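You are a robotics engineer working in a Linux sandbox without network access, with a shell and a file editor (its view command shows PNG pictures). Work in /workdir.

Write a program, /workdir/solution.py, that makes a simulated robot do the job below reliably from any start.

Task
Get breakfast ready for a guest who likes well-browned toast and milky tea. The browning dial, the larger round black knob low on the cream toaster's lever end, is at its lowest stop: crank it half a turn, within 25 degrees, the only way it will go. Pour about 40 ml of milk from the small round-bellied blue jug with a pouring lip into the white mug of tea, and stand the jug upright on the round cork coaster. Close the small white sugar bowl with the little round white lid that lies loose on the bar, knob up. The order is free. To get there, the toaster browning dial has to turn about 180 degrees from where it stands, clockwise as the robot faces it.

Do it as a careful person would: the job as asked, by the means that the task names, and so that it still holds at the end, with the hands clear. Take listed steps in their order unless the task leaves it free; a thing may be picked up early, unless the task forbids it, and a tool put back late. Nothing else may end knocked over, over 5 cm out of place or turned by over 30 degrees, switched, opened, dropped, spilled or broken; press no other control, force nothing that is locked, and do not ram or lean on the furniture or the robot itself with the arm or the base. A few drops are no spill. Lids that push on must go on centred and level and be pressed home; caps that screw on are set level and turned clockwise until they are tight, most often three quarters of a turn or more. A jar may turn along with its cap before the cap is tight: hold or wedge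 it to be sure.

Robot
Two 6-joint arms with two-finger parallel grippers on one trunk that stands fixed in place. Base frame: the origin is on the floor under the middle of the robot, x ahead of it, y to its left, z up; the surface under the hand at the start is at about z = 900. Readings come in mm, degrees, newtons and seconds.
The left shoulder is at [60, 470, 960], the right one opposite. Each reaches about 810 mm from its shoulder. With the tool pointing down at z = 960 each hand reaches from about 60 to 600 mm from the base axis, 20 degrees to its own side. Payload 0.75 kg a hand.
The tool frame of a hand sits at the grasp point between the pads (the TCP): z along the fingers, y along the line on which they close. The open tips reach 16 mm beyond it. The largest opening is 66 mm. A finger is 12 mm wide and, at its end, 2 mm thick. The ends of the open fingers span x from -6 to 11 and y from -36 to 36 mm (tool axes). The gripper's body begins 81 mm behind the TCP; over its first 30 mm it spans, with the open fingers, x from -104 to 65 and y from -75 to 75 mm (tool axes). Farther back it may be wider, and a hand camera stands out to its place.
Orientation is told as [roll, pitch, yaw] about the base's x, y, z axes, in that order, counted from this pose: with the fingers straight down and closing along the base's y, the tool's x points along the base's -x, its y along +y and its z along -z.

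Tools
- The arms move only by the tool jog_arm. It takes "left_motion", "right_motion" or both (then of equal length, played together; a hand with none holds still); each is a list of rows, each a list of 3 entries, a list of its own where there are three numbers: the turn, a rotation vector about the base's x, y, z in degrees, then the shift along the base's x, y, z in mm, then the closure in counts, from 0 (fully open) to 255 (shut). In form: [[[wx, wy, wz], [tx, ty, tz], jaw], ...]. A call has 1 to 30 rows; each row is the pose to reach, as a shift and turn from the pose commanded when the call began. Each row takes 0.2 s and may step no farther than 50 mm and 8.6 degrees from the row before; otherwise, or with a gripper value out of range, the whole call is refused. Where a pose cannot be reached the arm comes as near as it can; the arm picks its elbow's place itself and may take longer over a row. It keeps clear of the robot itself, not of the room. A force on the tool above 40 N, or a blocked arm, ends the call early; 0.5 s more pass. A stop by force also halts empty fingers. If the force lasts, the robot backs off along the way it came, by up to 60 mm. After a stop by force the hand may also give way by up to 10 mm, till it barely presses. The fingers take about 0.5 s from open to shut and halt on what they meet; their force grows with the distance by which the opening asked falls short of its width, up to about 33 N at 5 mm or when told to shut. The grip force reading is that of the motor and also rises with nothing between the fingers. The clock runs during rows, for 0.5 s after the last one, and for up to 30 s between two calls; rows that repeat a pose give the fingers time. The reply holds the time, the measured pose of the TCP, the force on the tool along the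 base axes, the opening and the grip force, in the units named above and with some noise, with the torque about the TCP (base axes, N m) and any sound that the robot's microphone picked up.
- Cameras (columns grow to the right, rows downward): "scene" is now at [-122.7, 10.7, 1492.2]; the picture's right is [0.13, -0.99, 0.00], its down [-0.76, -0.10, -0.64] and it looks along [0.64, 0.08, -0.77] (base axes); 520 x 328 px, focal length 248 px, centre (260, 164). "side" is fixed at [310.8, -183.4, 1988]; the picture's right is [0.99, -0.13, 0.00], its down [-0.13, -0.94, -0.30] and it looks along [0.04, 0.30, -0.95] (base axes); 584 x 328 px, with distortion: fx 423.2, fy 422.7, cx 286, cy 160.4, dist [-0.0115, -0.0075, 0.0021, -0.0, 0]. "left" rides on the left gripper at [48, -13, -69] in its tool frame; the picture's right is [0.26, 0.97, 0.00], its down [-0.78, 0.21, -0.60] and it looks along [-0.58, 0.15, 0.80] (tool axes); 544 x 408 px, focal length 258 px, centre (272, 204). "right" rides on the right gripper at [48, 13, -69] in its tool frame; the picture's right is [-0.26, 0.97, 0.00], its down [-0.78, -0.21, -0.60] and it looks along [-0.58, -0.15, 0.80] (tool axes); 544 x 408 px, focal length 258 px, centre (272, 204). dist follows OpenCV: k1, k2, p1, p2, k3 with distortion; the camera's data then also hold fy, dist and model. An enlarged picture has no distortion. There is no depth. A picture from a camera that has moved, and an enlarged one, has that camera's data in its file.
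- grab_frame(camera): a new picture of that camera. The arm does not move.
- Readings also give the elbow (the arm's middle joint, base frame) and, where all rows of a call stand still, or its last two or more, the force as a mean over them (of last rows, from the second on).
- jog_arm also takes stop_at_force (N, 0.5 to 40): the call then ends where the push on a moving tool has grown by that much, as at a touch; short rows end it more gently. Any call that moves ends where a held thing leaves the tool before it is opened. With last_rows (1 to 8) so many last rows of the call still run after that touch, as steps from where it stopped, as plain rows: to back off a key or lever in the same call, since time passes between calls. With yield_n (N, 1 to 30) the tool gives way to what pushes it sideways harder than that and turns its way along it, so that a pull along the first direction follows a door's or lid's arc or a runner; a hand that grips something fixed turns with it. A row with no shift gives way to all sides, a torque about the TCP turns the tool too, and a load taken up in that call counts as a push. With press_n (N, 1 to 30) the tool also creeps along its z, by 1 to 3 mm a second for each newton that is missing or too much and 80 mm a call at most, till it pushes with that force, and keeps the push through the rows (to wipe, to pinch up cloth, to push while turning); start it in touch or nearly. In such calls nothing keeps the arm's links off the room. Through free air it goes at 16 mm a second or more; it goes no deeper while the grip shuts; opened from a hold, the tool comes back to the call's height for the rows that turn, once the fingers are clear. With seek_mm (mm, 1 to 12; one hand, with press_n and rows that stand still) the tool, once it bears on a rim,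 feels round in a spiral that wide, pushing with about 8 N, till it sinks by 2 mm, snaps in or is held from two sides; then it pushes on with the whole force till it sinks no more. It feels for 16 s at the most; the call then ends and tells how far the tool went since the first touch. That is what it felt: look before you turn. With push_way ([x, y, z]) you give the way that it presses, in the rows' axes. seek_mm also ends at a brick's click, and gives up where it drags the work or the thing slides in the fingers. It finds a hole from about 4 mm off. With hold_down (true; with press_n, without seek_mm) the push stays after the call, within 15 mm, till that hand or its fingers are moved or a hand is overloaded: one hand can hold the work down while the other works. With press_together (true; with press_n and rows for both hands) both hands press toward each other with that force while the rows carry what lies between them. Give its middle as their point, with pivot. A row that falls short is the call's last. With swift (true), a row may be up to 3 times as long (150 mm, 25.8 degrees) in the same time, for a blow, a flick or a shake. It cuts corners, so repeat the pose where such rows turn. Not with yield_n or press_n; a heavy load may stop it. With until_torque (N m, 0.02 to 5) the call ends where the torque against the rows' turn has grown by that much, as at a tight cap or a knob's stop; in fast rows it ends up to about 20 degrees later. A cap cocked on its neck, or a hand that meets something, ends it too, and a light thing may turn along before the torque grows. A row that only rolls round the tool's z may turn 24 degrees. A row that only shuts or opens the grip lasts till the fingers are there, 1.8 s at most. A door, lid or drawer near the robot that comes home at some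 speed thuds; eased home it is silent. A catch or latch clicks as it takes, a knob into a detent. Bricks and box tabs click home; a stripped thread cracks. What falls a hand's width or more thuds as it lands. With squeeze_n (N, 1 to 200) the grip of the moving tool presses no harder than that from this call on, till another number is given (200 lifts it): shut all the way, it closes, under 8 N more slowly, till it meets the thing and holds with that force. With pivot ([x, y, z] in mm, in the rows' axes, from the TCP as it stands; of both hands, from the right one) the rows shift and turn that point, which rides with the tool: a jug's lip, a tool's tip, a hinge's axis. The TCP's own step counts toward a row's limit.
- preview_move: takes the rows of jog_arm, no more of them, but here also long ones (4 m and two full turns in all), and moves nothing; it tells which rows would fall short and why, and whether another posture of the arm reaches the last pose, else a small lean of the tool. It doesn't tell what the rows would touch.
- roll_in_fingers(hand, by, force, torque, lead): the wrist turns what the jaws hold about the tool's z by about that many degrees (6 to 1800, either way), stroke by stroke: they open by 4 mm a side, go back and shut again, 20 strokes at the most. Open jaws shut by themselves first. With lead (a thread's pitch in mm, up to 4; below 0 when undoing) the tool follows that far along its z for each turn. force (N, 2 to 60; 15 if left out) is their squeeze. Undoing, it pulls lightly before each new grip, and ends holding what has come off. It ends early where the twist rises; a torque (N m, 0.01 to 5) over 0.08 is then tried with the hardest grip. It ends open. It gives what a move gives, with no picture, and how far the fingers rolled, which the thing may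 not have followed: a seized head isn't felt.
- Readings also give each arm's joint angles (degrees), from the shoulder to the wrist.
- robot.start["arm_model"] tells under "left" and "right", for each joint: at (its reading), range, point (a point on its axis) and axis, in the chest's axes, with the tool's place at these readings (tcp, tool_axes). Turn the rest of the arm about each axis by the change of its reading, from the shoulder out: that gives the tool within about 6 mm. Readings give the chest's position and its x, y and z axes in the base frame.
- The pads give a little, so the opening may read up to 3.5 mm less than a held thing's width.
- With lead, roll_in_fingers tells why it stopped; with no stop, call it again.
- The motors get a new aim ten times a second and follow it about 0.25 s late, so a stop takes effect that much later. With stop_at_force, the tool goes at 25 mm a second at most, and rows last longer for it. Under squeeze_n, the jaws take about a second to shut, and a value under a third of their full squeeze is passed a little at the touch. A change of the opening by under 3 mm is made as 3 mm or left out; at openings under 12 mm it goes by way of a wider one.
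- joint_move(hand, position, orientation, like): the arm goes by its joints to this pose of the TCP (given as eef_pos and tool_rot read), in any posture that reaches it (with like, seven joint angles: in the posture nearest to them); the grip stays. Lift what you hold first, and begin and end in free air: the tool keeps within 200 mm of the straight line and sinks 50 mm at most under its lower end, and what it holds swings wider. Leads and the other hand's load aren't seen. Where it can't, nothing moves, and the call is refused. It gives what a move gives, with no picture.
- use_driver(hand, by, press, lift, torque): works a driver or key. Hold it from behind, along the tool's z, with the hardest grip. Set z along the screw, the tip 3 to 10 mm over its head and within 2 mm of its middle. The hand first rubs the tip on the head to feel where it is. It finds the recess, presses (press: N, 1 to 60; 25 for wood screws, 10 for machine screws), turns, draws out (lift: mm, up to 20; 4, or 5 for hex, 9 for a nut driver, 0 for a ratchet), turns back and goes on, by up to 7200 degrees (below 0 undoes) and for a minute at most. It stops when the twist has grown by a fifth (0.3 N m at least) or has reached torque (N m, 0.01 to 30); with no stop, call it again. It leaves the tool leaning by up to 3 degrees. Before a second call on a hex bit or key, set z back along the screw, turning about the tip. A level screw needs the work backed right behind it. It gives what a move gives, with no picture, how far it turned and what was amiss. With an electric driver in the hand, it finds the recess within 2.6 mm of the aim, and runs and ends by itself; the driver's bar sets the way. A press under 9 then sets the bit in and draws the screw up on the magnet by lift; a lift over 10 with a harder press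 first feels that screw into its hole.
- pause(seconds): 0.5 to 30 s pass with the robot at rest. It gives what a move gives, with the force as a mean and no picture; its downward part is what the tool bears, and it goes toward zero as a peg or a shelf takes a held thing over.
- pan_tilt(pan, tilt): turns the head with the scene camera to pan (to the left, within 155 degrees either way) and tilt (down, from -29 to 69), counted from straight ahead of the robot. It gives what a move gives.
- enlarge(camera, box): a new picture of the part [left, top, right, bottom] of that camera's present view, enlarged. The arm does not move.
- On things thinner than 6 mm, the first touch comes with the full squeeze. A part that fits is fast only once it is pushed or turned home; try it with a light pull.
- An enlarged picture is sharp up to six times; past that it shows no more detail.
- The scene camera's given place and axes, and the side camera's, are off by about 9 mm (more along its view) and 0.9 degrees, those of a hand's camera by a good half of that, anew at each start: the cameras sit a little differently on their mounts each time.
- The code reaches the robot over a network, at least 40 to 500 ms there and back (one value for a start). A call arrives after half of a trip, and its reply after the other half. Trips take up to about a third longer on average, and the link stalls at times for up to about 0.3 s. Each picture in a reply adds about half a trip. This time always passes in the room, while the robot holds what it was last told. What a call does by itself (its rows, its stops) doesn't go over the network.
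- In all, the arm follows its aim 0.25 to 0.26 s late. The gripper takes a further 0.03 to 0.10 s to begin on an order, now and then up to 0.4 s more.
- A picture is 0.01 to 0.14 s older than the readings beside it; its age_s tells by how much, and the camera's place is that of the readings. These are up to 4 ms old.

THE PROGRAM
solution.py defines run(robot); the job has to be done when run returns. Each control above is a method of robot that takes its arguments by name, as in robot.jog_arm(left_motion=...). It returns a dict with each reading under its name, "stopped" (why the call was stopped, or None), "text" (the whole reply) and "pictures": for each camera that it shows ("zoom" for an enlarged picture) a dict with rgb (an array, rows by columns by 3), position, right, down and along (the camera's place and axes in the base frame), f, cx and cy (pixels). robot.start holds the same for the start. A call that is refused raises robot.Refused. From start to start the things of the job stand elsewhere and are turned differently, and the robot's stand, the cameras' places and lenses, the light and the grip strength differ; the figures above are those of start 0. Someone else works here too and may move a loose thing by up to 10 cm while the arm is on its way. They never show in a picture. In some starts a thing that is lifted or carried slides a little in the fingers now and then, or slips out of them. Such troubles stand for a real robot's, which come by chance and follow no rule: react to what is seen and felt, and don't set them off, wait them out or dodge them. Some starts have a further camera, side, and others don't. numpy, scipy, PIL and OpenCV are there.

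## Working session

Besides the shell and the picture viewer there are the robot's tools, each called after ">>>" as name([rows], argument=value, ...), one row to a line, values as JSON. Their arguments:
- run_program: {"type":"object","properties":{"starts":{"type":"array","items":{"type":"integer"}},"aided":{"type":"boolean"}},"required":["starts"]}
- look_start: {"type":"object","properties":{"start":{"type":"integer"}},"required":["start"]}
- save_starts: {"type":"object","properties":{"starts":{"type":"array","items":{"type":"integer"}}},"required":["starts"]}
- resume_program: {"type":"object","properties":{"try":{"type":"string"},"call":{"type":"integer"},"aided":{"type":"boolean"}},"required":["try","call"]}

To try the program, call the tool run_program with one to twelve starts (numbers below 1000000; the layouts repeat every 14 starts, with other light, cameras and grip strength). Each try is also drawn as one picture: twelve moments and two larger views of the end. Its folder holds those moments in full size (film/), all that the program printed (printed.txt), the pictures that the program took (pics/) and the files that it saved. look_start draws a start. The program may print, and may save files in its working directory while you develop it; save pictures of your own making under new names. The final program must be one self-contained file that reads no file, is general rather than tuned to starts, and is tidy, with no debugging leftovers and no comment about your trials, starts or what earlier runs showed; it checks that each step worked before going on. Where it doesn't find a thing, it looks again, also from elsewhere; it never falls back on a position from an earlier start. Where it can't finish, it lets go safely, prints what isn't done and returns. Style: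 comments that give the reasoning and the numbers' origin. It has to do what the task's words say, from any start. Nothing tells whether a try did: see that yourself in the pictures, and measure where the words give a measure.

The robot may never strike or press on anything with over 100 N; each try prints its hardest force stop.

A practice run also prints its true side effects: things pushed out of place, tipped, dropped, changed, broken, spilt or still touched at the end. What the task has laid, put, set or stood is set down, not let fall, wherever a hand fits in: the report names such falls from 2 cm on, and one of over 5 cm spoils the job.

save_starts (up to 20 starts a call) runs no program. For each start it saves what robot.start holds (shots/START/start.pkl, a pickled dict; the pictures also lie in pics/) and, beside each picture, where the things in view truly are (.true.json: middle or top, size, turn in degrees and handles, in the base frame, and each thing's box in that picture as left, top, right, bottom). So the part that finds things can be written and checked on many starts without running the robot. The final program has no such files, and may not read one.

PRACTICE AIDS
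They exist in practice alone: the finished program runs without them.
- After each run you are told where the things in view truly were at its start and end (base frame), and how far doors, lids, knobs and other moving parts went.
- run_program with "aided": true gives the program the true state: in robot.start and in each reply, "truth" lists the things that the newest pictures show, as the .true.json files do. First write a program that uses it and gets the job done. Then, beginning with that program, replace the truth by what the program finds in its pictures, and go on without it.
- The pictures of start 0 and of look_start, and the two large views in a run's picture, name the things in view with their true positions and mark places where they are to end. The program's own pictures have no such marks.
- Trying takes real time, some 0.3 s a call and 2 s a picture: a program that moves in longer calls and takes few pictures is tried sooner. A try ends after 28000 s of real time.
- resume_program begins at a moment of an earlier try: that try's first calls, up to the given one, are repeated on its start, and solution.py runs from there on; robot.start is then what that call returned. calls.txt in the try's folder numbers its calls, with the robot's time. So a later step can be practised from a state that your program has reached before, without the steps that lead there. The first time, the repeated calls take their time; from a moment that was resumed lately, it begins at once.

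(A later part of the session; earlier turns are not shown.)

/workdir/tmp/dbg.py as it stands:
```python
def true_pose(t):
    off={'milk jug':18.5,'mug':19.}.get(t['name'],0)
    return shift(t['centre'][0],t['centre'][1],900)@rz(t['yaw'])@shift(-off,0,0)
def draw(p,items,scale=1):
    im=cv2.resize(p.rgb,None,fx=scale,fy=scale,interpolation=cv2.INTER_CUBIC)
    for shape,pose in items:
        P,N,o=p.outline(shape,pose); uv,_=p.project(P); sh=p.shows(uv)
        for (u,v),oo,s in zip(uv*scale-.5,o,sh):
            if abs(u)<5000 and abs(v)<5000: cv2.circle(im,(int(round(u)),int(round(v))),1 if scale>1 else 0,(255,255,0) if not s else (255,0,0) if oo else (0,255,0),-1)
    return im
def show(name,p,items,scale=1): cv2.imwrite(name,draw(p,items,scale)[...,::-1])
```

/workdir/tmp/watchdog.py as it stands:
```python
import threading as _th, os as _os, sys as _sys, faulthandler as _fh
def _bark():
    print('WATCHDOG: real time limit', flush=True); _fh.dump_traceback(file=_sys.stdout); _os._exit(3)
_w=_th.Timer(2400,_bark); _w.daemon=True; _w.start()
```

View /workdir/tmp/a.png

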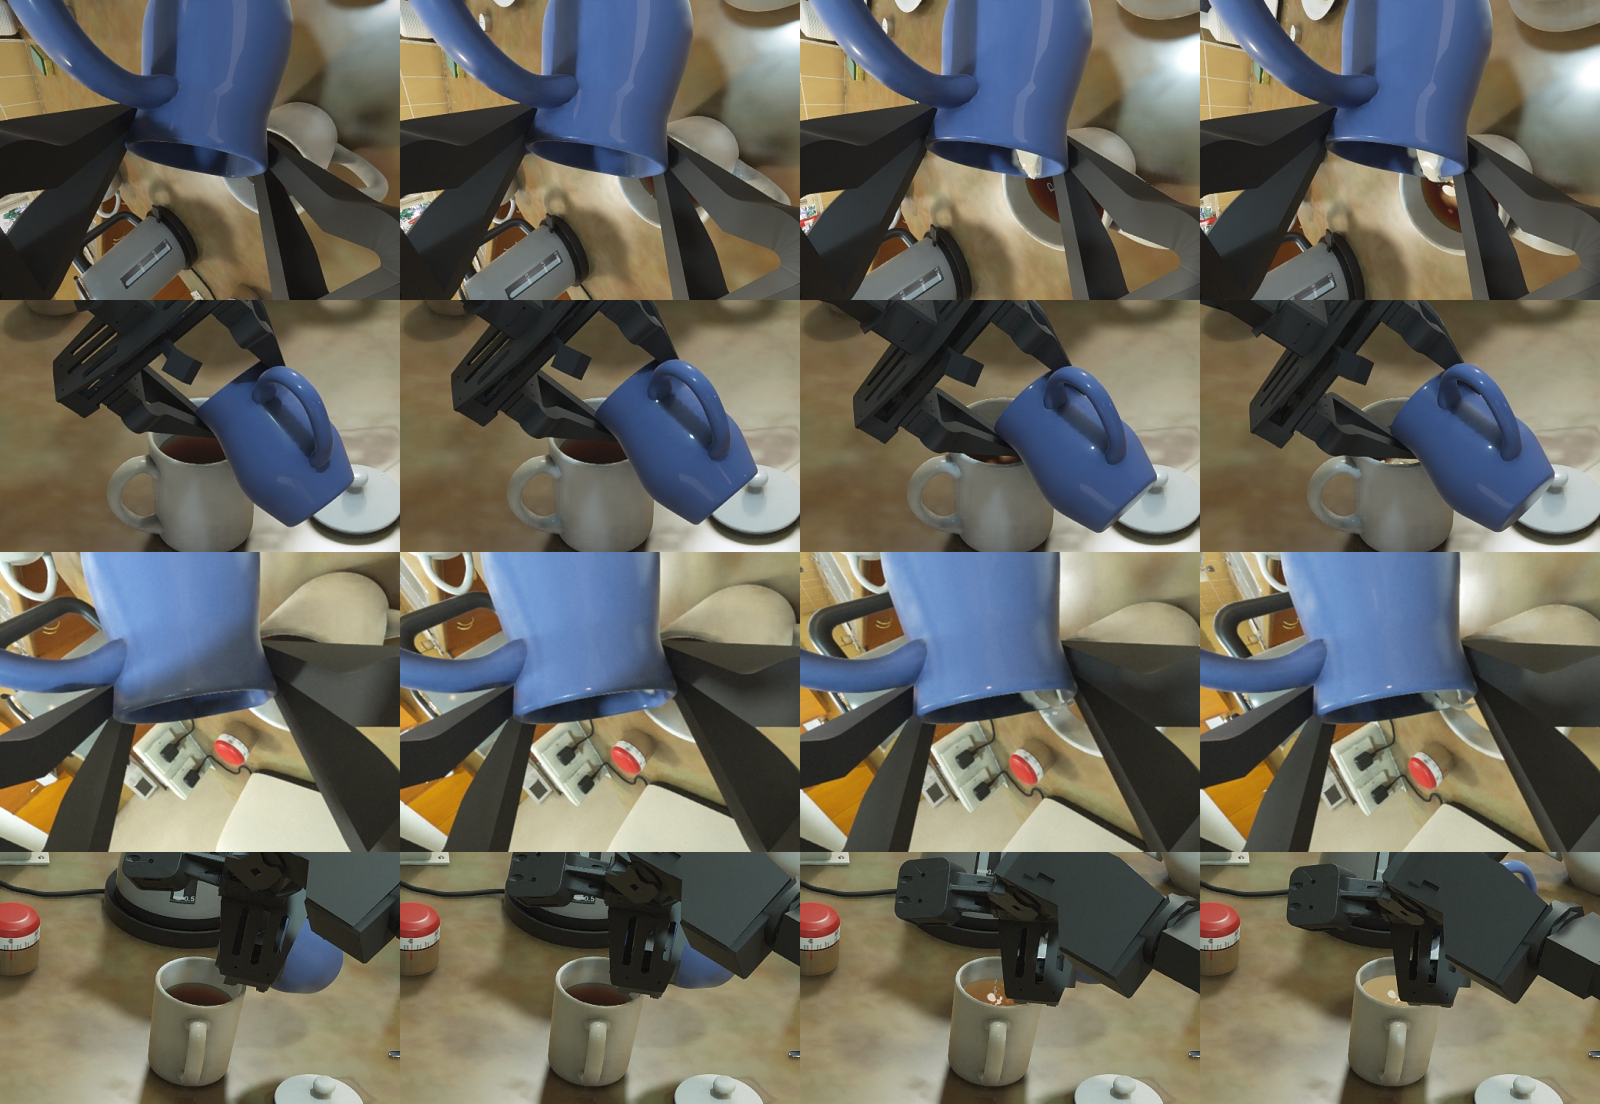

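```bash
cd /workdir && ls && wc -l src/*.py && cat build.sh && cat src/a_geometry.py src/b_shapes.py
```

```text
__pycache__
build.sh
old
pics
runs
shots
solution.py
src
start0
tmp
  143 src/a_geometry.py
  176 src/b_shapes.py
  186 src/c_fit.py
  262 src/d_arm.py
   98 src/e_things.py
  182 src/f_bar.py
  119 src/g_milk.py
 1166 total
#!/bin/bash
# dev build: ./build.sh tmp/xN.py
cd /workdir; cat tmp/watchdog.py src/[a-y]_*.py tmp/dbg.py tmp/dev.py "$@" > solution.py; python3 -m py_compile solution.py
"""Breakfast: turn up the toaster, pour milk into the tea, close the sugar bowl.

Each thing is known by its shape. The head camera finds it, and the hand's
camera fits that shape again close up, which also tells how far the hand truly
is from where the motors say. Every step is judged by a new look, and the next
one is planned from what that look shows.

Lengths are in mm, angles in degrees; a pose is a 4 x 4 matrix in the base frame.
"""
import itertools

import cv2
import numpy as np
from scipy.interpolate import CubicSpline, PchipInterpolator
from scipy.spatial.transform import Rotation

inv, norm = np.linalg.inv, np.linalg.norm

COUNTER = 900.0  # height of the bar, from the robot's description


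class Trouble(Exception):
    """A step did not work out; the text says what was seen or felt."""


# ---------------------------------------------------------------- geometry
# These helpers also take arrays of angles and stacks of poses.

def unit(v):
    v = np.asarray(v, float)
    return v / np.maximum(norm(v, axis=-1, keepdims=True), 1e-9)


def wrap(angle):
    return (angle + 180) % 360 - 180


def bearing(v):
    return np.degrees(np.arctan2(v[..., 1], v[..., 0]))


def shift(x, y, z):
    place = np.stack(np.broadcast_arrays(x, y, z), -1)
    pose = np.tile(np.eye(4), place.shape[:-1] + (1, 1))
    pose[..., :3, 3] = place
    return pose


def turn(i, j, angle):
    """The turn that takes axis i toward axis j."""
    angle = np.radians(angle)
    pose = np.tile(np.eye(4), np.shape(angle) + (1, 1))
    pose[..., i, i] = pose[..., j, j] = np.cos(angle)
    pose[..., j, i], pose[..., i, j] = np.sin(angle), -np.sin(angle)
    return pose


def rx(angle):
    return turn(1, 2, angle)


def ry(angle):
    return turn(2, 0, angle)


def rz(angle):
    return turn(0, 1, angle)


def origin(pose):
    return pose[..., :3, 3]


def rotate(pose, vectors):
    return np.asarray(vectors, float) @ np.swapaxes(pose[..., :3, :3], -1, -2)


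def apply(pose, points):
    """A point, or rows of points, of the pose's own frame in the outer frame."""
    moved = rotate(pose, points)
    return moved + (origin(pose) if np.ndim(points) == 1 else origin(pose)[..., None, :])


def nudge(pose, step):
    """The pose after a step: shift and rotation vector about its own origin."""
    step = np.asarray(step, float)
    spin = Rotation.from_rotvec(step[..., 3:].reshape(-1, 3), degrees=True).as_matrix()
    spun = spin.reshape(step.shape[:-1] + (3, 3)) @ pose[..., :3, :3]
    moved = shift(*np.moveaxis(origin(pose) + step[..., :3], -1, 0))
    moved[..., :3, :3] = spun
    return moved


def step_between(start, end):
    """The step that nudges start onto end."""
    spin = end[..., :3, :3] @ np.swapaxes(start[..., :3, :3], -1, -2)
    spin = Rotation.from_matrix(spin.reshape(-1, 3, 3)).as_rotvec(degrees=True)
    offset = origin(end) - origin(start)
    return np.concatenate([offset, spin.reshape(offset.shape)], -1)


def lever(arm):
    """Turns a step about one point into the same step about a point `arm` away."""
    matrix = np.eye(6)
    matrix[:3, 3:] = np.radians(np.cross(np.eye(3), arm)).T
    return matrix


def straight(start, end, count):
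    return nudge(start, np.linspace(0, 1, count)[:, None] * step_between(start, end))


def heading(pose):
    return bearing(pose[..., :3, 0])


def lean(pose):
    return np.degrees(np.arccos(np.clip(pose[..., 2, 2], -1, 1)))


def standing(pose, height):
    """The same place and heading, but upright and at that height."""
    return shift(pose[0, 3], pose[1, 3], height) @ rz(heading(pose))


def pointing(azimuth, dip):
    """Fingers toward azimuth and `dip` below level, the hand's camera under them."""
    return rz(azimuth) @ ry(90 + np.asarray(dip))


def spread(*sigmas):
    """Covariance of independent errors."""
    return np.diag(np.square(sigmas, dtype=float))


def grid(*axes):
    return np.stack(np.meshgrid(*axes, indexing="ij"), -1).reshape(-1, len(axes)).astype(float)


def around_zero(reach, step):
    return np.arange(-int(reach / step), int(reach / step) + 1) * step


# ------------------------------------------------------------------ shapes
# A shape tells which edges it shows to an eye: points on them, their outward
# normals, and which of them have the background on the outer side. Its tint is
# the way in which it differs from that background (lighter, bluer, greener).

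def smoothed(points, pieces, kind):
    points = np.asarray(points, float)
    knots = np.r_[0, np.cumsum(norm(np.diff(points, axis=0), axis=1) ** 0.7)]
    places = np.arange((len(points) - 1) * pieces + 1) / pieces
    return kind(knots, points)(np.interp(places, np.arange(len(points)), knots))


class Turned:
    """A body turned about z, perhaps with a handle toward +x and a lip toward -x.

    profile: (radius, height) up the outside and down the inside.
    handle: (x, height) along its middle; tube: its half thickness and half width.
    lip: how far it stands out, its angular half width, the height where it begins.
    """

    FINE = 4  # cells per mm in the tables that tell inside from outside

    def __init__(self, profile, tint, handle=None, tube=None, lip=None):
        self.tint, self.tube, self.lip = unit(tint), tube, lip
        profile = smoothed(profile, 5, PchipInterpolator)
        self.radius, self.height = profile.max(0)
        self.middle = np.array([0, 0, self.height / 2])
        r, z = profile.T[..., None]
        a = np.radians(np.arange(0, 361, 5))
        r = r + self.bulge(a, z)
        self.skins = [np.stack([r * np.cos(a), r * np.sin(a), z + 0 * a], -1)]
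        self.section = np.zeros((150 * self.FINE, 100 * self.FINE), np.uint8)
        closed = np.r_[profile, [[0, profile[-1, 1]], [0, profile[0, 1]]]]
        cv2.fillPoly(self.section, [np.int32(closed * self.FINE * 16)], 1, shift=4)
        if handle:
            line = smoothed(handle, 8, CubicSpline)
            middle = np.insert(line, 1, 0, axis=1)[:, None]
            across = np.cross([0, -1, 0], unit(np.gradient(middle, axis=0)))
            a = np.radians(np.arange(0, 361, 20))[:, None]
            self.skins.append(middle + across * tube[0] * np.cos(a) - np.array([0, tube[1], 0]) * np.sin(a))
            drawn = cv2.polylines(np.ones_like(self.section), [np.int32(line * self.FINE * 16)], False, 0, shift=4)
            self.from_handle = cv2.distanceTransform(drawn, cv2.DIST_L2, 5) / self.FINE
        self.normals = [unit(np.cross(np.gradient(s, axis=1), np.gradient(s, axis=0))) for s in self.skins]
        self.parts = [s[::3, ::2].reshape(-1, 3) for s in self.skins]

    def bulge(self, angle, z):
        if not self.lip:
            return 0 * angle * z
        size, width, begin = self.lip
        aside = wrap(np.degrees(angle) - 180)
        rise = np.clip((z - begin) / (self.height - begin), 0, 1.2)
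        return size * np.exp(-(aside / width) ** 2) * rise ** 1.2

    def inside(self, points):
        x, y, z = np.moveaxis(points, -1, 0)
        r = np.hypot(x, y) - self.bulge(np.arctan2(y, x), z)
        rows, columns = self.section.shape
        row, at_r, at_x = (np.clip(v * self.FINE + 0.5, 0, n - 1).astype(int)
                           for v, n in ((z, rows), (r, columns), (x, columns)))
        hit = self.section[row, at_r] > 0
        if self.tube:
            hit |= np.hypot(self.from_handle[row, at_x] / self.tube[0], y / self.tube[1]) < 1
        return hit & (z >= 0)

    def edges(self, eye, gap):
        # An edge lies wherever the skin turns away from the eye.
        found = []
        for skin, normal in zip(self.skins, self.normals):
            facing = np.sum(normal * (skin - eye), -1)
            both = np.dstack([skin, normal])
            for di, dj in ((1, 0), (0, 1)):
                here, there = facing[:len(facing) - di, :facing.shape[1] - dj], facing[di:, dj:]
                i, j = np.nonzero(here * there < 0)
                share = (here[i, j] / (here[i, j] - there[i, j]))[:, None]
                found.append(both[i, j] * (1 - share) + both[i + di, j + dj] * share)
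        found = np.vstack(found)
        _, sparse = np.unique(np.round(found[:, :3] / gap) @ [1, 1e3, 1e6], return_index=True)
        points, normals = found[sparse, :3], unit(found[sparse, 3:])
        rays = unit(eye - points) * np.r_[0.5, 2:130:2][:, None, None]
        seen = ~self.inside(points + 0.7 * normals + rays).any(0)
        outer = ~self.inside(points + 1.2 * normals - rays).any(0)
        return points[seen], normals[seen], outer[seen]


class Lines:
    """Straight edges, each as its two ends and a direction out of the thing."""

    def __init__(self, lines, tint):
        self.tint, self.lines = unit(tint), np.array(lines, float)

    def edges(self, eye, gap):
        points, normals = [], []
        for start, end, out in self.lines:
            count = int(norm(end - start) / gap) + 1
            along = start + (end - start) * (np.arange(count)[:, None] + 0.5) / count
            normal = unit(np.cross(end - start, along - eye))
            points.append(along)
            normals.append(normal * np.sign(normal @ out)[:, None])
        points = np.vstack(points)
        return points, np.vstack(normals), np.ones(len(points), bool)


class Silhouettes:
    """The outer edges of several shapes of one tint, each with its pose."""

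    def __init__(self, middle, *members):
        self.members, self.tint, self.middle = members, members[0][0].tint, np.array(middle, float)

    def edges(self, eye, gap):
        found = []
        for shape, pose in self.members:
            points, normals, outer = shape.edges(apply(inv(pose), eye), 0.7 * gap)
            found.append((apply(pose, points[outer]), rotate(pose, normals[outer]), outer[outer]))
        return [np.concatenate(column) for column in zip(*found)]


# The crockery's measures are those of its outlines in calibrated pictures.
WHITE, BLUE, CORK, BLACK = (1, 0.7, 0), (0, 1, 0), (1, -0.5, 0), (-1, 0, 0)
JUG_PROFILE = [
    (20, 0), (26.4, 0), (27.8, 1.5), (31.1, 10.9), (34.4, 21.2), (37.3, 35), (36.1, 46.9), (32.5, 62.2),
    (30.2, 73.2), (29.2, 81.6), (29.8, 91), (31, 98.4), (30.6, 99.4), (29.4, 100), (28.3, 99.4), (27.8, 98.2),
    (26.6, 91), (25.8, 82), (26.3, 73), (28.2, 62), (32.3, 46.9), (34.4, 34), (31.8, 21), (24, 5)]
MUG_PROFILE = [
    (25, 0), (32.7, 0), (36.3, 2), (37.6, 5.6), (38.4, 45), (39.1, 85), (39.2, 93), (38.3, 94.2), (36.7, 95),
    (35.8, 94.3), (35.1, 93), (34.1, 85), (33.7, 45), (33, 10)]
JUG = Turned(JUG_PROFILE, BLUE, tube=(4.1, 6.5), lip=(8.4, 19.7, 67.6), handle=[
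    (27.6, 75.3), (35.3, 83.2), (46.1, 87.7), (65, 79.9), (71, 62.5), (62.9, 44.9), (50, 32.1), (33, 23.4)])
MUG = Turned(MUG_PROFILE, WHITE, tube=(4.5, 7.5), handle=[
    (37.9, 72.6), (44.6, 79), (53.7, 80.4), (66.7, 69.6), (70, 53.6), (64.1, 38.5), (52.2, 23.8), (36, 17.5)])
BOWL = Turned([
    (20, 0), (28.4, 0), (28.6, 0.9), (29.5, 4.2), (35, 12), (42.4, 23.1), (44.4, 33.7), (41.8, 45.7),
    (38.9, 54.8), (37.9, 58.2), (38.8, 63.3), (38.3, 64.3), (36.4, 65), (35.2, 64), (34.4, 62.5), (33.9, 58.1),
    (36.4, 53.3), (40, 40)], WHITE)
LID = Turned([
    (28, 0), (32.2, 0), (33, 1), (33, 6), (34, 7), (38.3, 7), (38.9, 8.6), (38.3, 10.3), (30.1, 13.5),
    (18.1, 17.3), (8.2, 19.5), (5.9, 20.6), (5.1, 23.7), (7.5, 26.6), (9.8, 30.5), (8.4, 34.5), (5.1, 36),
    (0, 36)], WHITE)
COASTER = Turned([(40, 0), (49, 0), (50, 1), (50, 5), (49, 6), (40, 6)], CORK)


# The toaster is known by the black parts of its lever end: dial, cancel button,
# the lever's slot and the plinth. The origin is on the bar below the dial, in
# the plane of that end; x goes into the toaster.
DIAL_HEIGHT, DIAL_RADIUS, DIAL_DEPTH = 38.0, 11.8, 9.8
DIAL = Turned([(9, 0), (11.5, 0), (DIAL_RADIUS, 0.3), (11.4, 5), (11.1, 8.6), (9.9, DIAL_DEPTH), (0, DIAL_DEPTH)], BLACK)
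BUTTON = Turned([(3, 0), (6, 0), (6.3, 0.3), (6.3, 3), (5.1, 4.2), (0, 4.2)], BLACK)
PANEL = Silhouettes(
    (0, 20, 50), (DIAL, shift(0, 0, DIAL_HEIGHT) @ ry(-90)), (BUTTON, shift(0, 60, 38.5) @ ry(-90)),
    (Lines([[(-0.7, 33.7, 73), (-0.7, 33.7, 120), (0, 1, 0)], [(-0.7, 26.3, 73), (-0.7, 26.3, 120), (0, -1, 0)],
            [(-0.7, 27.3, 72.8), (-0.7, 32.7, 72.8), (0, 0, -1)], [(0, -10, 16.6), (0, 70, 16.6), (0, 0, 1)]], BLACK),
     np.eye(4)))


def finger_points(points, width):
    """Both fingers' points in the tool frame; y is given from the pad outward."""
    return [(np.array(points, float) + [0, width / 2, 0]) * [1, side, 1] for side in (1, -1)]


def finger_edges(width):
    """The outline of the fingers' front halves, measured like the crockery."""
    ends = [(8.6, 2, 16), (15.7, 16.5, -18), (7.6, -0.1, 16), (-0.1, -0.1, 16.2), (-1.1, -0.1, 16.2), (-23, 6, -45)]
    lines = []
    for side, p in zip((1, -1), finger_points(ends, width)):
        lines += [(p[0], p[1], (1, side, 0)), (p[2], p[3], (0, -side, 1)), (p[4], p[5], (-1, -side, 0))]
    return Lines(lines, BLACK)


def finger_parts(width):
    """Convex pieces that cover the fingers: the blades and their roots."""
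    blade = [(9, 0, 16), (9, 2, 16), (-1, 0, 16), (-1, 2, 16), (22, 5, -45), (22, 28, -45), (-23, 6, -45),
             (-23, 28, -45)]
    root = [(16, 3, -18), (16, 16, -18), (29, 5, -37), (29, 24, -37), (30, 6, -52), (30, 26, -52), (-26, 7, -55),
            (-26, 30, -55), (10, 7, -70), (10, 30, -70), (-26, 9, -85), (-26, 30, -85)]
    return finger_points(blade, width) + finger_points(root, width)
```

```bash
cd /workdir && cat src/c_fit.py
```

```text
# ------------------------------------------------ fitting shapes to pictures

def camera_pose(data):
    pose = shift(*data["position"])
    pose[:3, :3] = np.transpose([data["right"], data["down"], data["along"]])
    return pose


class Picture:
    """A picture, its camera's pose, and a mask of what is not to be looked at."""

    def __init__(self, data, pose):
        self.rgb, self.pose = np.asarray(data["rgb"]), pose
        self.f, self.centre = data["f"], np.array([data["cx"], data["cy"]])
        self.size = np.array(self.rgb.shape[1::-1])
        # Differences of logarithms don't depend on brightness or colour cast.
        red, green, blue = cv2.split(np.log(cv2.GaussianBlur(np.float32(self.rgb), (0, 0), 0.8) + 20))
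        self.tones = np.dstack([(red + green + blue) / 3, 1.5 * (blue - red), 1.5 * (green - (red + blue) / 2)])
        self.hidden = np.ones(self.rgb.shape[:2], np.uint8)
        self.hidden[3:-3, 3:-3] = 0
        self.gradients = {}

    @property
    def eye(self):
        return origin(self.pose)

    def project(self, points):
        local = apply(inv(self.pose), points)
        depth = np.maximum(local[..., 2], 1)
        return self.centre + self.f * local[..., :2] / depth[..., None], depth

    def hide(self, pose, parts):
        for part in parts:
            pixels, depth = self.project(apply(pose, part))
            if np.any(depth > 3):
                hull = cv2.convexHull(np.int32(np.clip(pixels[depth > 3], -2e4, 2e4)))
                cv2.fillConvexPoly(self.hidden, hull, 1)
                cv2.polylines(self.hidden, [hull], True, 1, 6)
        self.gradients = {}

    def shows(self, pixels):
        u, v = np.moveaxis(np.clip(pixels, 0, self.size - 1).astype(int), -1, 0)
        return self.hidden[v, u] == 0

    def sample(self, pixels):
        return cv2.remap(self.tones, np.float32(pixels - 0.5), None, cv2.INTER_LINEAR,
                         borderMode=cv2.BORDER_REPLICATE)

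    def outline(self, shape, pose, gap=2.0):
        """The shape's edges: points, normals in the picture, and which are outer."""
        points, normals, outer = shape.edges(apply(inv(pose), self.eye), gap)
        return apply(pose, points), unit(rotate(inv(self.pose) @ pose, normals)[:, :2]), outer

    def slopes(self, coarse):
        """The tones' gradients along the columns and rows, at 1/coarse the size."""
        if coarse not in self.gradients:
            tones = self.tones
            if coarse > 1:
                tones = cv2.resize(cv2.GaussianBlur(tones, (0, 0), 0.7 * coarse), None, fx=1 / coarse, fy=1 / coarse,
                                   interpolation=cv2.INTER_AREA)
            slopes = np.dstack(np.gradient(tones, axis=(1, 0)))
            slopes[cv2.resize(self.hidden, tones.shape[1::-1], interpolation=cv2.INTER_NEAREST) > 0] = 0
            slopes[[0, -1]] = slopes[:, [0, -1]] = 0
            self.gradients[coarse] = slopes
        return self.gradients[coarse]


def tint_bonus(change, tint):
    """1 for an edge whose inner side has the thing's tint, down to 0.1 for the reverse."""
    return 0.55 + 0.45 * np.clip(2 * unit(change) @ tint, -1, 1)


def rate(picture, shape, pose, offsets, step):
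    """For each offset, the share of the shape's edges that have a match within about `step`."""
    points, normals, outer = picture.outline(shape, pose, max(3.0, step))
    local = apply(inv(picture.pose), points)
    coarse = max(1, round(0.7 * step * picture.f / max(np.median(local[:, 2]), 20)))
    slopes = picture.slopes(coarse)
    offsets, score = rotate(inv(picture.pose), offsets), 0
    for point, (nu, nv), is_outer in zip(local, normals, outer):
        moved = point + offsets
        pixels = (picture.centre + picture.f * moved[:, :2] / np.maximum(moved[:, 2:], 1)) / coarse
        u, v = np.clip(pixels, 0, np.array(slopes.shape[1::-1]) - 1).astype(int).T
        du, dv = np.split(slopes[v, u], 2, axis=1)
        across, along = -(nu * du + nv * dv), nu * dv - nv * du
        power = np.sum(across ** 2, 1)
        match = power / (power + 4 * np.sum(along ** 2, 1) + 0.03 ** 2)  # 0.03: well over the grain
        score = score + (match * tint_bonus(across, shape.tint) if is_outer else match)
    return score / len(points)


def nearest_edges(picture, pixels, normals, outer, tint, reach):
    """Pixels to the best edge along each normal, and how clear that edge is (0 to 1)."""
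    step = max(0.5, reach / 16)
    offsets = around_zero(reach + step, step)
    lines = pixels[:, None] + offsets[:, None] * normals[:, None]
    aside = 1.5 * normals[:, None, ::-1] * [-1, 1]
    tones = sum(picture.sample(lines + k * aside) for k in (-1, 0, 1)) / 3
    change, offsets = (tones[:, :-2] - tones[:, 2:]) / (2 * step), offsets[1:-1]
    strength = norm(change, axis=-1) * np.where(outer[:, None], tint_bonus(change, tint), 1)
    before, here, after = strength[:, :-2], strength[:, 1:-1], strength[:, 2:]
    offsets, peak = offsets[1:-1], (here >= before) & (here > after)
    best = np.argmax(peak * np.sqrt(here) * np.exp(-0.8 * (offsets / reach) ** 2), 1)
    before, here, after, peak = (a[np.arange(len(best)), best] for a in (before, here, after, peak))
    fine = np.clip(0.5 * (before - after) / np.minimum(before - 2 * here + after, -1e-9), -0.5, 0.5)
    return offsets[best] + step * fine, peak * np.clip((here - 0.008) / 0.03, 0, 1)


def evidence(picture, shape, pose):
    """Edges that have a match count for the pose, those in view without one against it."""
    points, normals, outer = picture.outline(shape, pose)
    pixels, depth = picture.project(points)
    scale = picture.f / np.median(depth)
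    miss, clear = nearest_edges(picture, pixels, normals, outer, shape.tint, max(2, 2.5 * scale))
    return np.sum((np.sqrt(clear) * np.exp(-(miss / scale / 1.3) ** 2) - 0.4) * picture.shows(pixels))


class Fit:
    """A shape's pose in a picture, pulled from `start` onto the nearest edges.

    prior, cov: the pose that was expected and its uncertainty. `quality` is the
    share of the edges in view that match within 0.6 mm, `seen` the share in view.
    """

    def __init__(self, picture, shape, start, prior, cov, reaches=(5, 4, 3, 2, 1.5, 1, 1)):
        self.pose, self.cov, self.quality, self.seen = start, cov, 0.0, 0.0
        weight = inv(cov)
        for reach in reaches:
            points, normals, outer = picture.outline(shape, self.pose)
            pixels, depth = picture.project(points)
            shown = picture.shows(pixels)
            if shown.sum() < 12:
                self.quality = 0.0
                break
            points, normals, outer, pixels, depth = (a[shown] for a in (points, normals, outer, pixels, depth))
            # How many pixels each edge point moves along its normal per mm of the thing.
            slant = np.sum(normals * (pixels - picture.centre), 1)
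            gain = rotate(picture.pose, np.c_[picture.f * normals, -slant]) / depth[:, None]
            scale = norm(gain, axis=1)
            miss, clear = nearest_edges(picture, pixels, normals, outer, shape.tint, max(2, reach * np.median(scale)))
            miss, gain = miss / scale, gain / scale[:, None]
            slope = np.c_[gain, np.radians(np.cross(points - origin(self.pose), gain))]
            pull, step = weight @ step_between(self.pose, prior), np.zeros(6)
            for width in reach / np.array([2, 3, 4, 4]):
                # Stray edges count for little; neighbours share their errors, hence the 4.
                trust = clear / (1 + ((miss - slope @ step) / width) ** 2) ** 2 / max(width, 0.5) ** 2 / 4
                self.cov = inv((slope.T * trust) @ slope + weight)
                step = self.cov @ ((slope.T * trust) @ miss + pull)
            self.pose, self.seen = nudge(self.pose, step), shown.mean()
            self.quality = np.mean(clear * (abs(miss - slope @ step) < 0.6))
        self.step = step_between(prior, self.pose)
        self.surprise = np.sqrt(self.step @ weight @ self.step)  # in standard deviations

    def merit(self):
        return self.quality * np.sqrt(self.seen) - 0.004 * self.surprise ** 2


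def peaks(places, scores, count, apart):
    """Indices of the best scores whose places lie at least `apart` from each other."""
    scores, best = scores.copy(), []
    for _ in range(count):
        best.append(int(scores.argmax()))
        scores[norm(places - places[best[-1]], axis=1) < apart] = -np.inf
    return best


def locate(picture, shape, prior, cov):
    """The best fit within three standard deviations of the prior pose."""
    middle = apply(prior, shape.middle)
    to_middle = lever(middle - origin(prior))
    place_cov = (to_middle @ cov @ to_middle.T)[:3, :3]
    ray = unit(middle - picture.eye)
    side = unit(np.cross(ray, picture.pose[:3, 1]))
    axes = np.array([side, np.cross(ray, side), ray])
    reach = np.minimum(3 * np.sqrt(np.diag(axes @ place_cov @ axes.T)), 60)
    starts = [prior]
    if reach.max() > 5:
        in_depth = max(3, 0.025 * norm(middle - picture.eye))  # changes the apparent size by 2.5 %
        offsets = grid(*map(around_zero, reach, (2, 2, in_depth))) @ axes
        scores = rate(picture, shape, prior, offsets, 2)
        # Give each offset the turn that most likely comes with it.
        likely = cov @ to_middle[:3].T @ inv(place_cov)
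        starts += [nudge(prior, likely @ offsets[i]) for i in peaks(offsets, scores, 3, 6)]
    return max((Fit(picture, shape, start, prior, cov) for start in starts), key=Fit.merit)
```

```bash
cd /workdir && cat src/d_arm.py
```

```text
# -------------------------------------------------------------------- arms
# Lengths, the upper arm's bend and the ranges (less a few degrees) are those of
# robot.start["arm_model"], with the left arm's readings mirrored onto the right.

UPPER_ARM, FOREARM, HAND, BEND = 305.9, 300.0, 199.7, 11.23
LOWEST, HIGHEST = np.array([[-175, -104, 2, -175, -105, -175], [175, 70, 178, 175, 126, 175.0]])
STRETCH = UPPER_ARM + FOREARM - 4  # farther out the elbow is too straight to steer by
DOWN = ry(180)  # the pose from which roll, pitch and yaw are counted
OPEN, SHUT = 0, 255

# Spheres (x, y, z, radius) in the tool frame that cover the open hand: fingers,
# slide rail, the camera, the bracket opposite it, and the motors up to the wrist.
HAND_SPHERES = np.array(
    [(x, side * y, z, r) for side in (1, -1) for x, y, z, r in [
        (4, 34, 12, 5), (2, 38, -2, 9), (0, 43, -20, 16), (3, 48, -46, 26), (-6, 50, -72, 20),
        (-6, 70, -95, 18), (-6, 35, -97, 22), (54, 14, -79, 15)]]
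    + [(25, 0, -100, 25), (-45, 0, -112, 25), (-82, 0, -105, 30), (0, 0, -125, 38), (0, 0, -165, 36),
       (0, 0, -200, 38)], float)


class Arm:
    """One arm: its kinematics, its true pose as far as known, and its moves.

    The true pose is the read one plus an error that a Kalman filter learns from
    pictures. Its state: six joint offsets, a shift against the head camera's
    map, and a step that holds only near the posture of the last look.
    """

    LOCAL = np.array([3, 3, 3, 0.8, 0.8, 0.8])  # what joint offsets leave unexplained

    def __init__(self, robot, side):
        self.robot, self.side = robot, side
        self.outward = 1 if side == "left" else -1
        self.signs = np.array([-1, 1, 1, -1, 1, -1]) if side == "left" else np.ones(6)
        self.shoulder = shift(60, 470 * self.outward, 960)
        self.read(robot.start)
        self.aim, self.jaw = self.q, OPEN
        self.held, self.grip = None, None  # the thing in the fingers and its pose in the tool frame
        self.mount = inv(self.reading) @ camera_pose(robot.start["pictures"][side])  # the camera's given place
        self.camera = self.mount
        # Sized to the "some millimetres and 2 to 6 degrees" that the readings are off.
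        self.state, self.last_look = np.zeros(15), self.q
        self.cov = spread(1.3, 1.3, 1.6, 2.6, 2.2, 2.6, 8, 8, 2, *self.LOCAL)

    # Kinematics

    def frames(self, q):
        """Each joint's frame, and last the tool's."""
        q = np.moveaxis(q, -1, 0)
        waist = self.shoulder @ rz(q[0])
        elbow = waist @ ry(q[1] + BEND) @ shift(0, 0, UPPER_ARM) @ ry(q[2] - BEND)
        forearm = elbow @ shift(0, 0, FOREARM) @ rz(q[3])
        wrist = forearm @ ry(q[4])
        return waist, waist, elbow, forearm, wrist, wrist, wrist @ rz(q[5]) @ shift(0, 0, HAND)

    def forward(self, q):
        return self.frames(q)[-1]

    def wrist(self, pose):
        """The wrist's centre as seen from the shoulder."""
        return apply(pose, [0, 0, -HAND]) - origin(self.shoulder)

    def inverse(self, pose, bent):
        """Joint angles with the wrist bent down (1) or up (-1); out of reach, the nearest."""
        wrist = self.wrist(pose)
        span = np.clip(norm(wrist, axis=-1), 50, STRETCH)
        slope = np.degrees(np.arctan2(norm(wrist[..., :2], axis=-1), wrist[..., 2]))
        above, below = (np.degrees(np.arccos((a * a + span ** 2 - b * b) / (2 * a * span)))
                        for a, b in ((UPPER_ARM, FOREARM), (FOREARM, UPPER_ARM)))
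        rest = ry(-slope - below) @ rz(-bearing(wrist)) @ pose
        return np.stack([bearing(wrist), slope - above - BEND, above + below + BEND, bearing(bent * rest[..., :2, 2]),
                         bent * lean(rest), bearing(bent * rest[..., 2, :2] * [-1, 1])], -1)

    def effect(self, q):
        """How the filter's state moves the tool at these joint angles."""
        *joints, tool = self.frames(q)
        columns = []
        for frame, axis in zip(joints, (2, 1, 1, 2, 1, 2)):
            axis = frame[..., :3, axis]
            columns.append(np.concatenate([np.radians(np.cross(axis, origin(tool) - origin(frame))), axis], -1))
        same = np.broadcast_to(np.eye(6), q.shape[:-1] + (6, 6))
        return np.concatenate([np.stack(columns, -1), same[..., :3], same * self.nearness(q)[..., None, None]], -1)

    def nearness(self, q):
        apart = step_between(self.forward(self.last_look), self.forward(q)) / np.repeat([200, 50], 3)
        return np.exp(-np.sum(apart ** 2, -1))

    def true(self, q):
        return nudge(self.forward(q), self.effect(q) @ self.state)

    def solve(self, pose, bent=None):
        """The joint readings at which the tool truly has that pose."""
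        bent = bent or self.bent
        q = self.inverse(pose, bent)
        for _ in range(2):
            q = self.inverse(nudge(pose, -self.effect(q) @ self.state), bent)
        return q

    def slack(self, q):
        """Room to the nearest limit: degrees to a joint's end or a straight wrist, or 2 mm of reach each."""
        reach = STRETCH - norm(self.wrist(self.forward(q)), axis=-1)
        return np.min([np.minimum(q - LOWEST, HIGHEST - q).min(-1), abs(q[..., 4]) - 8, reach / 2], 0)

    def raised(self, pose, height):
        """The pose lifted to at least that height, and drawn in as far as the reach asks."""
        pose = shift(0, 0, max(0, height - pose[2, 3])) @ pose
        wrist = self.wrist(pose)
        most = np.sqrt(max((STRETCH - 15) ** 2 - wrist[2] ** 2, 1))
        return shift(*(wrist[:2] * min(0, most / norm(wrist[:2]) - 1)), 0) @ pose

    def sweep(self, start, end, count=40):
        """Poses from start to end on an arc about the shoulder; an upright load stays upright."""
        ends, rests = [], []
        for pose in (start, end):
            wrist, azimuth = self.wrist(pose), bearing(pose[:3, 2])
            ends.append([bearing(wrist), norm(wrist[:2]), wrist[2], wrap(azimuth - bearing(wrist))])
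            rests.append(rz(-azimuth) @ shift(*-origin(pose)) @ pose)
        swing, out, up, aside = np.linspace(*ends, count).T
        return self.shoulder @ rz(swing) @ shift(out, 0, up) @ rz(aside) @ straight(*rests, count) @ shift(0, 0, HAND)

    def spheres(self, q, grip=None, load=()):
        """Centres and radii of spheres that cover hand, forearm and a load."""
        pose, elbow = self.true(q), origin(self.frames(q)[2])[..., None, :]
        hand = apply(pose, HAND_SPHERES[:, :3])
        centres = [hand, elbow + (hand[..., -1:, :] - elbow) * np.linspace(0, 0.85, 6)[:, None]]
        radii = [HAND_SPHERES[:, 3], np.full(6, 38)]
        if len(load):
            centres.append(apply(pose @ grip, load[:, :3]))
            radii.append(load[:, 3])
        return np.concatenate(centres, -2), np.concatenate(radii)

    # Readings and pictures

    def read(self, reply):
        self.reading = shift(*reply[self.side + "_eef_pos"])
        self.reading[:3, :3] = Rotation.from_euler("xyz", reply[self.side + "_tool_rot"], degrees=True).as_matrix()
        self.reading = self.reading @ DOWN
        self.bent = 1 if reply[self.side + "_joint angles"][5] >= 0 else -1
        self.q = self.inverse(self.reading, self.bent)  # finer than the joint readings, which are rounded
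        self.width = reply[self.side + "_width"]
        self.force = np.array(reply[self.side + "_force"])

    @property
    def pose(self):
        return self.true(self.q)

    def calibrate(self):
        """Finds the camera's place on the hand from where the open fingers show."""
        picture = Picture(self.robot.grab_frame(camera=self.side)["pictures"][self.side], self.camera)
        fingers, cov = finger_edges(self.width), spread(5, 5, 5, 0.35, 0.35, 0.35)
        offsets = grid(*[around_zero(reach, 1.3) for reach in (16, 12, 16)])
        start = shift(*offsets[rate(picture, fingers, np.eye(4), offsets, 1.3).argmax()])
        fit = Fit(picture, fingers, start, np.eye(4), cov, reaches=(2, 1.5, 1, 1, 0.7, 0.7))
        if fit.quality > 0.5:
            self.camera = inv(fit.pose) @ self.camera
        return fit.quality > 0.5

    def picture(self):
        data = self.robot.grab_frame(camera=self.side)["pictures"][self.side]
        self.reading = camera_pose(data) @ inv(self.mount)  # the arm may have crept since its last reply
        self.q = self.inverse(self.reading, self.bent)
        self.refresh()
        picture = Picture(data, self.pose @ self.camera)
        picture.hide(self.pose, finger_parts(self.width))
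        return picture

    def refresh(self):
        """Before a look: the local error has faded as the arm left the place where it was measured."""
        keep = np.r_[np.ones(9), np.full(6, self.nearness(self.q))]
        self.state, self.last_look = keep * self.state, self.q
        self.cov = keep[:, None] * self.cov * keep + np.diag((1 - keep ** 2) * np.r_[np.zeros(9), self.LOCAL ** 2])

    def learn(self, fit, effect, cov):
        """Kalman update from a fit whose prior had covariance cov and depends so on the state."""
        gain = self.cov @ effect.T @ inv(cov)
        self.state = self.state + gain @ fit.step
        self.cov = self.cov - gain @ (cov - fit.cov) @ gain.T

    # Moves

    def call(self, command, **arguments):
        reply = getattr(self.robot, command)(**arguments)
        self.read(reply)
        if reply["stopped"]:
            self.aim = self.q
            raise Trouble(f"the {self.side} arm was stopped: {reply['stopped']}")

    def jump(self, q):
        """Goes by the joints, for long ways with an empty hand."""
        pose = self.forward(q)
        angles = Rotation.from_matrix((pose @ DOWN)[:3, :3]).as_euler("xyz", degrees=True)
        self.aim = q
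        self.call("joint_move", hand=self.side, position=origin(pose).tolist(), orientation=angles.tolist(),
                  like=np.insert(q * self.signs, 2, 0).tolist())

    def send(self, aims):
        for first in range(0, len(aims), 30):
            batch = np.array(aims[first:first + 30])
            steps = step_between(self.forward(self.aim), self.forward(batch))
            rows = [[step[3:].tolist(), step[:3].tolist(), int(self.jaw)] for step in steps]
            self.aim = batch[-1]
            self.call("jog_arm", **{self.side + "_motion": rows})

    def trailing(self, q):
        """The least and most by which friction leaves each joint's reading beyond its aim.

        Measured in slow moves to and fro; the shoulder trails the more, the
        farther out it has to lift the arm.
        """
        out = norm(origin(self.frames(q)[3])[:2] - origin(self.shoulder)[:2])
        return (np.array([-0.2, -0.1, -0.15, -0.25, -0.15, -0.2]),
                np.array([0.2, 0.7 + 0.0035 * out, 0.75, 0.25, 0.4, 0.2]))

    def follow(self, path, pace=15.0):
        """Leads the readings along a path of joint angles at about `pace` mm a row."""
        path = np.vstack([self.q, path])
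        poses = self.forward(path)
        steps = step_between(poses[:-1], poses[1:])
        # A degree counts as 6 mm, which is about the ratio of a row's two limits.
        length = np.cumsum(np.r_[0, np.maximum(norm(steps[:, :3], axis=1), 6 * norm(steps[:, 3:], axis=1)) + 1e-6])
        count = int(length[-1] / pace) + (3 if length[-1] > pace else 1)
        speed = np.minimum(np.minimum(np.arange(count), np.arange(count)[::-1]) + 1, 3)  # eases in and out
        places = np.cumsum(speed) / speed.sum() * length[-1]
        path = np.transpose([np.interp(places, length, joint) for joint in path.T])
        lag, last, aims = self.q - self.aim, self.q, []
        least, most = self.trailing(self.q)
        under, over = np.minimum(lag - least, 0), np.maximum(lag - most, 0)  # a load adds its own share
        for q in path:
            # A joint that turns back has to be led across its whole band of friction.
            least, most = self.trailing(q)
            lag = np.clip(lag - 6 * (q - last), least + under, most + over)
            aims.append(np.clip(q - lag, LOWEST, HIGHEST))
            last = q
        self.send(aims)

    def glide(self, pose, pace=15.0):
        """Moves the tool in a straight line."""
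        self.follow(self.solve(straight(self.pose, pose, 12)[1:]), pace)

    def settle(self, pose, point=(0, 0, 0), within=1.0):
        """Brings a point that rides on the tool to where it belongs at that pose.

        The big joints stick and slip by 2 to 3 mm at the hand, so the rest is
        made up with the wrist alone, for under a degree of lean.
        """
        for _ in range(5):
            wrist = apply(self.pose, [0, 0, -HAND])
            have, want = apply(self.pose, point) - wrist, apply(pose, point) - wrist
            spin = np.degrees(np.cross(unit(have), unit(want)))
            if norm(self.wrist(self.pose) - self.wrist(pose)) > 3.5 * within:
                self.follow(self.solve(pose))
            elif np.radians(norm(spin)) * norm(have) > within:
                turned = nudge(self.reading @ shift(0, 0, -HAND), np.r_[0, 0, 0, spin]) @ shift(0, 0, HAND)
                self.follow(self.inverse(turned, self.bent))
            else:
                break

    def set_jaw(self, jaw):
        self.jaw = jaw
        self.send([self.aim] * 3)
```

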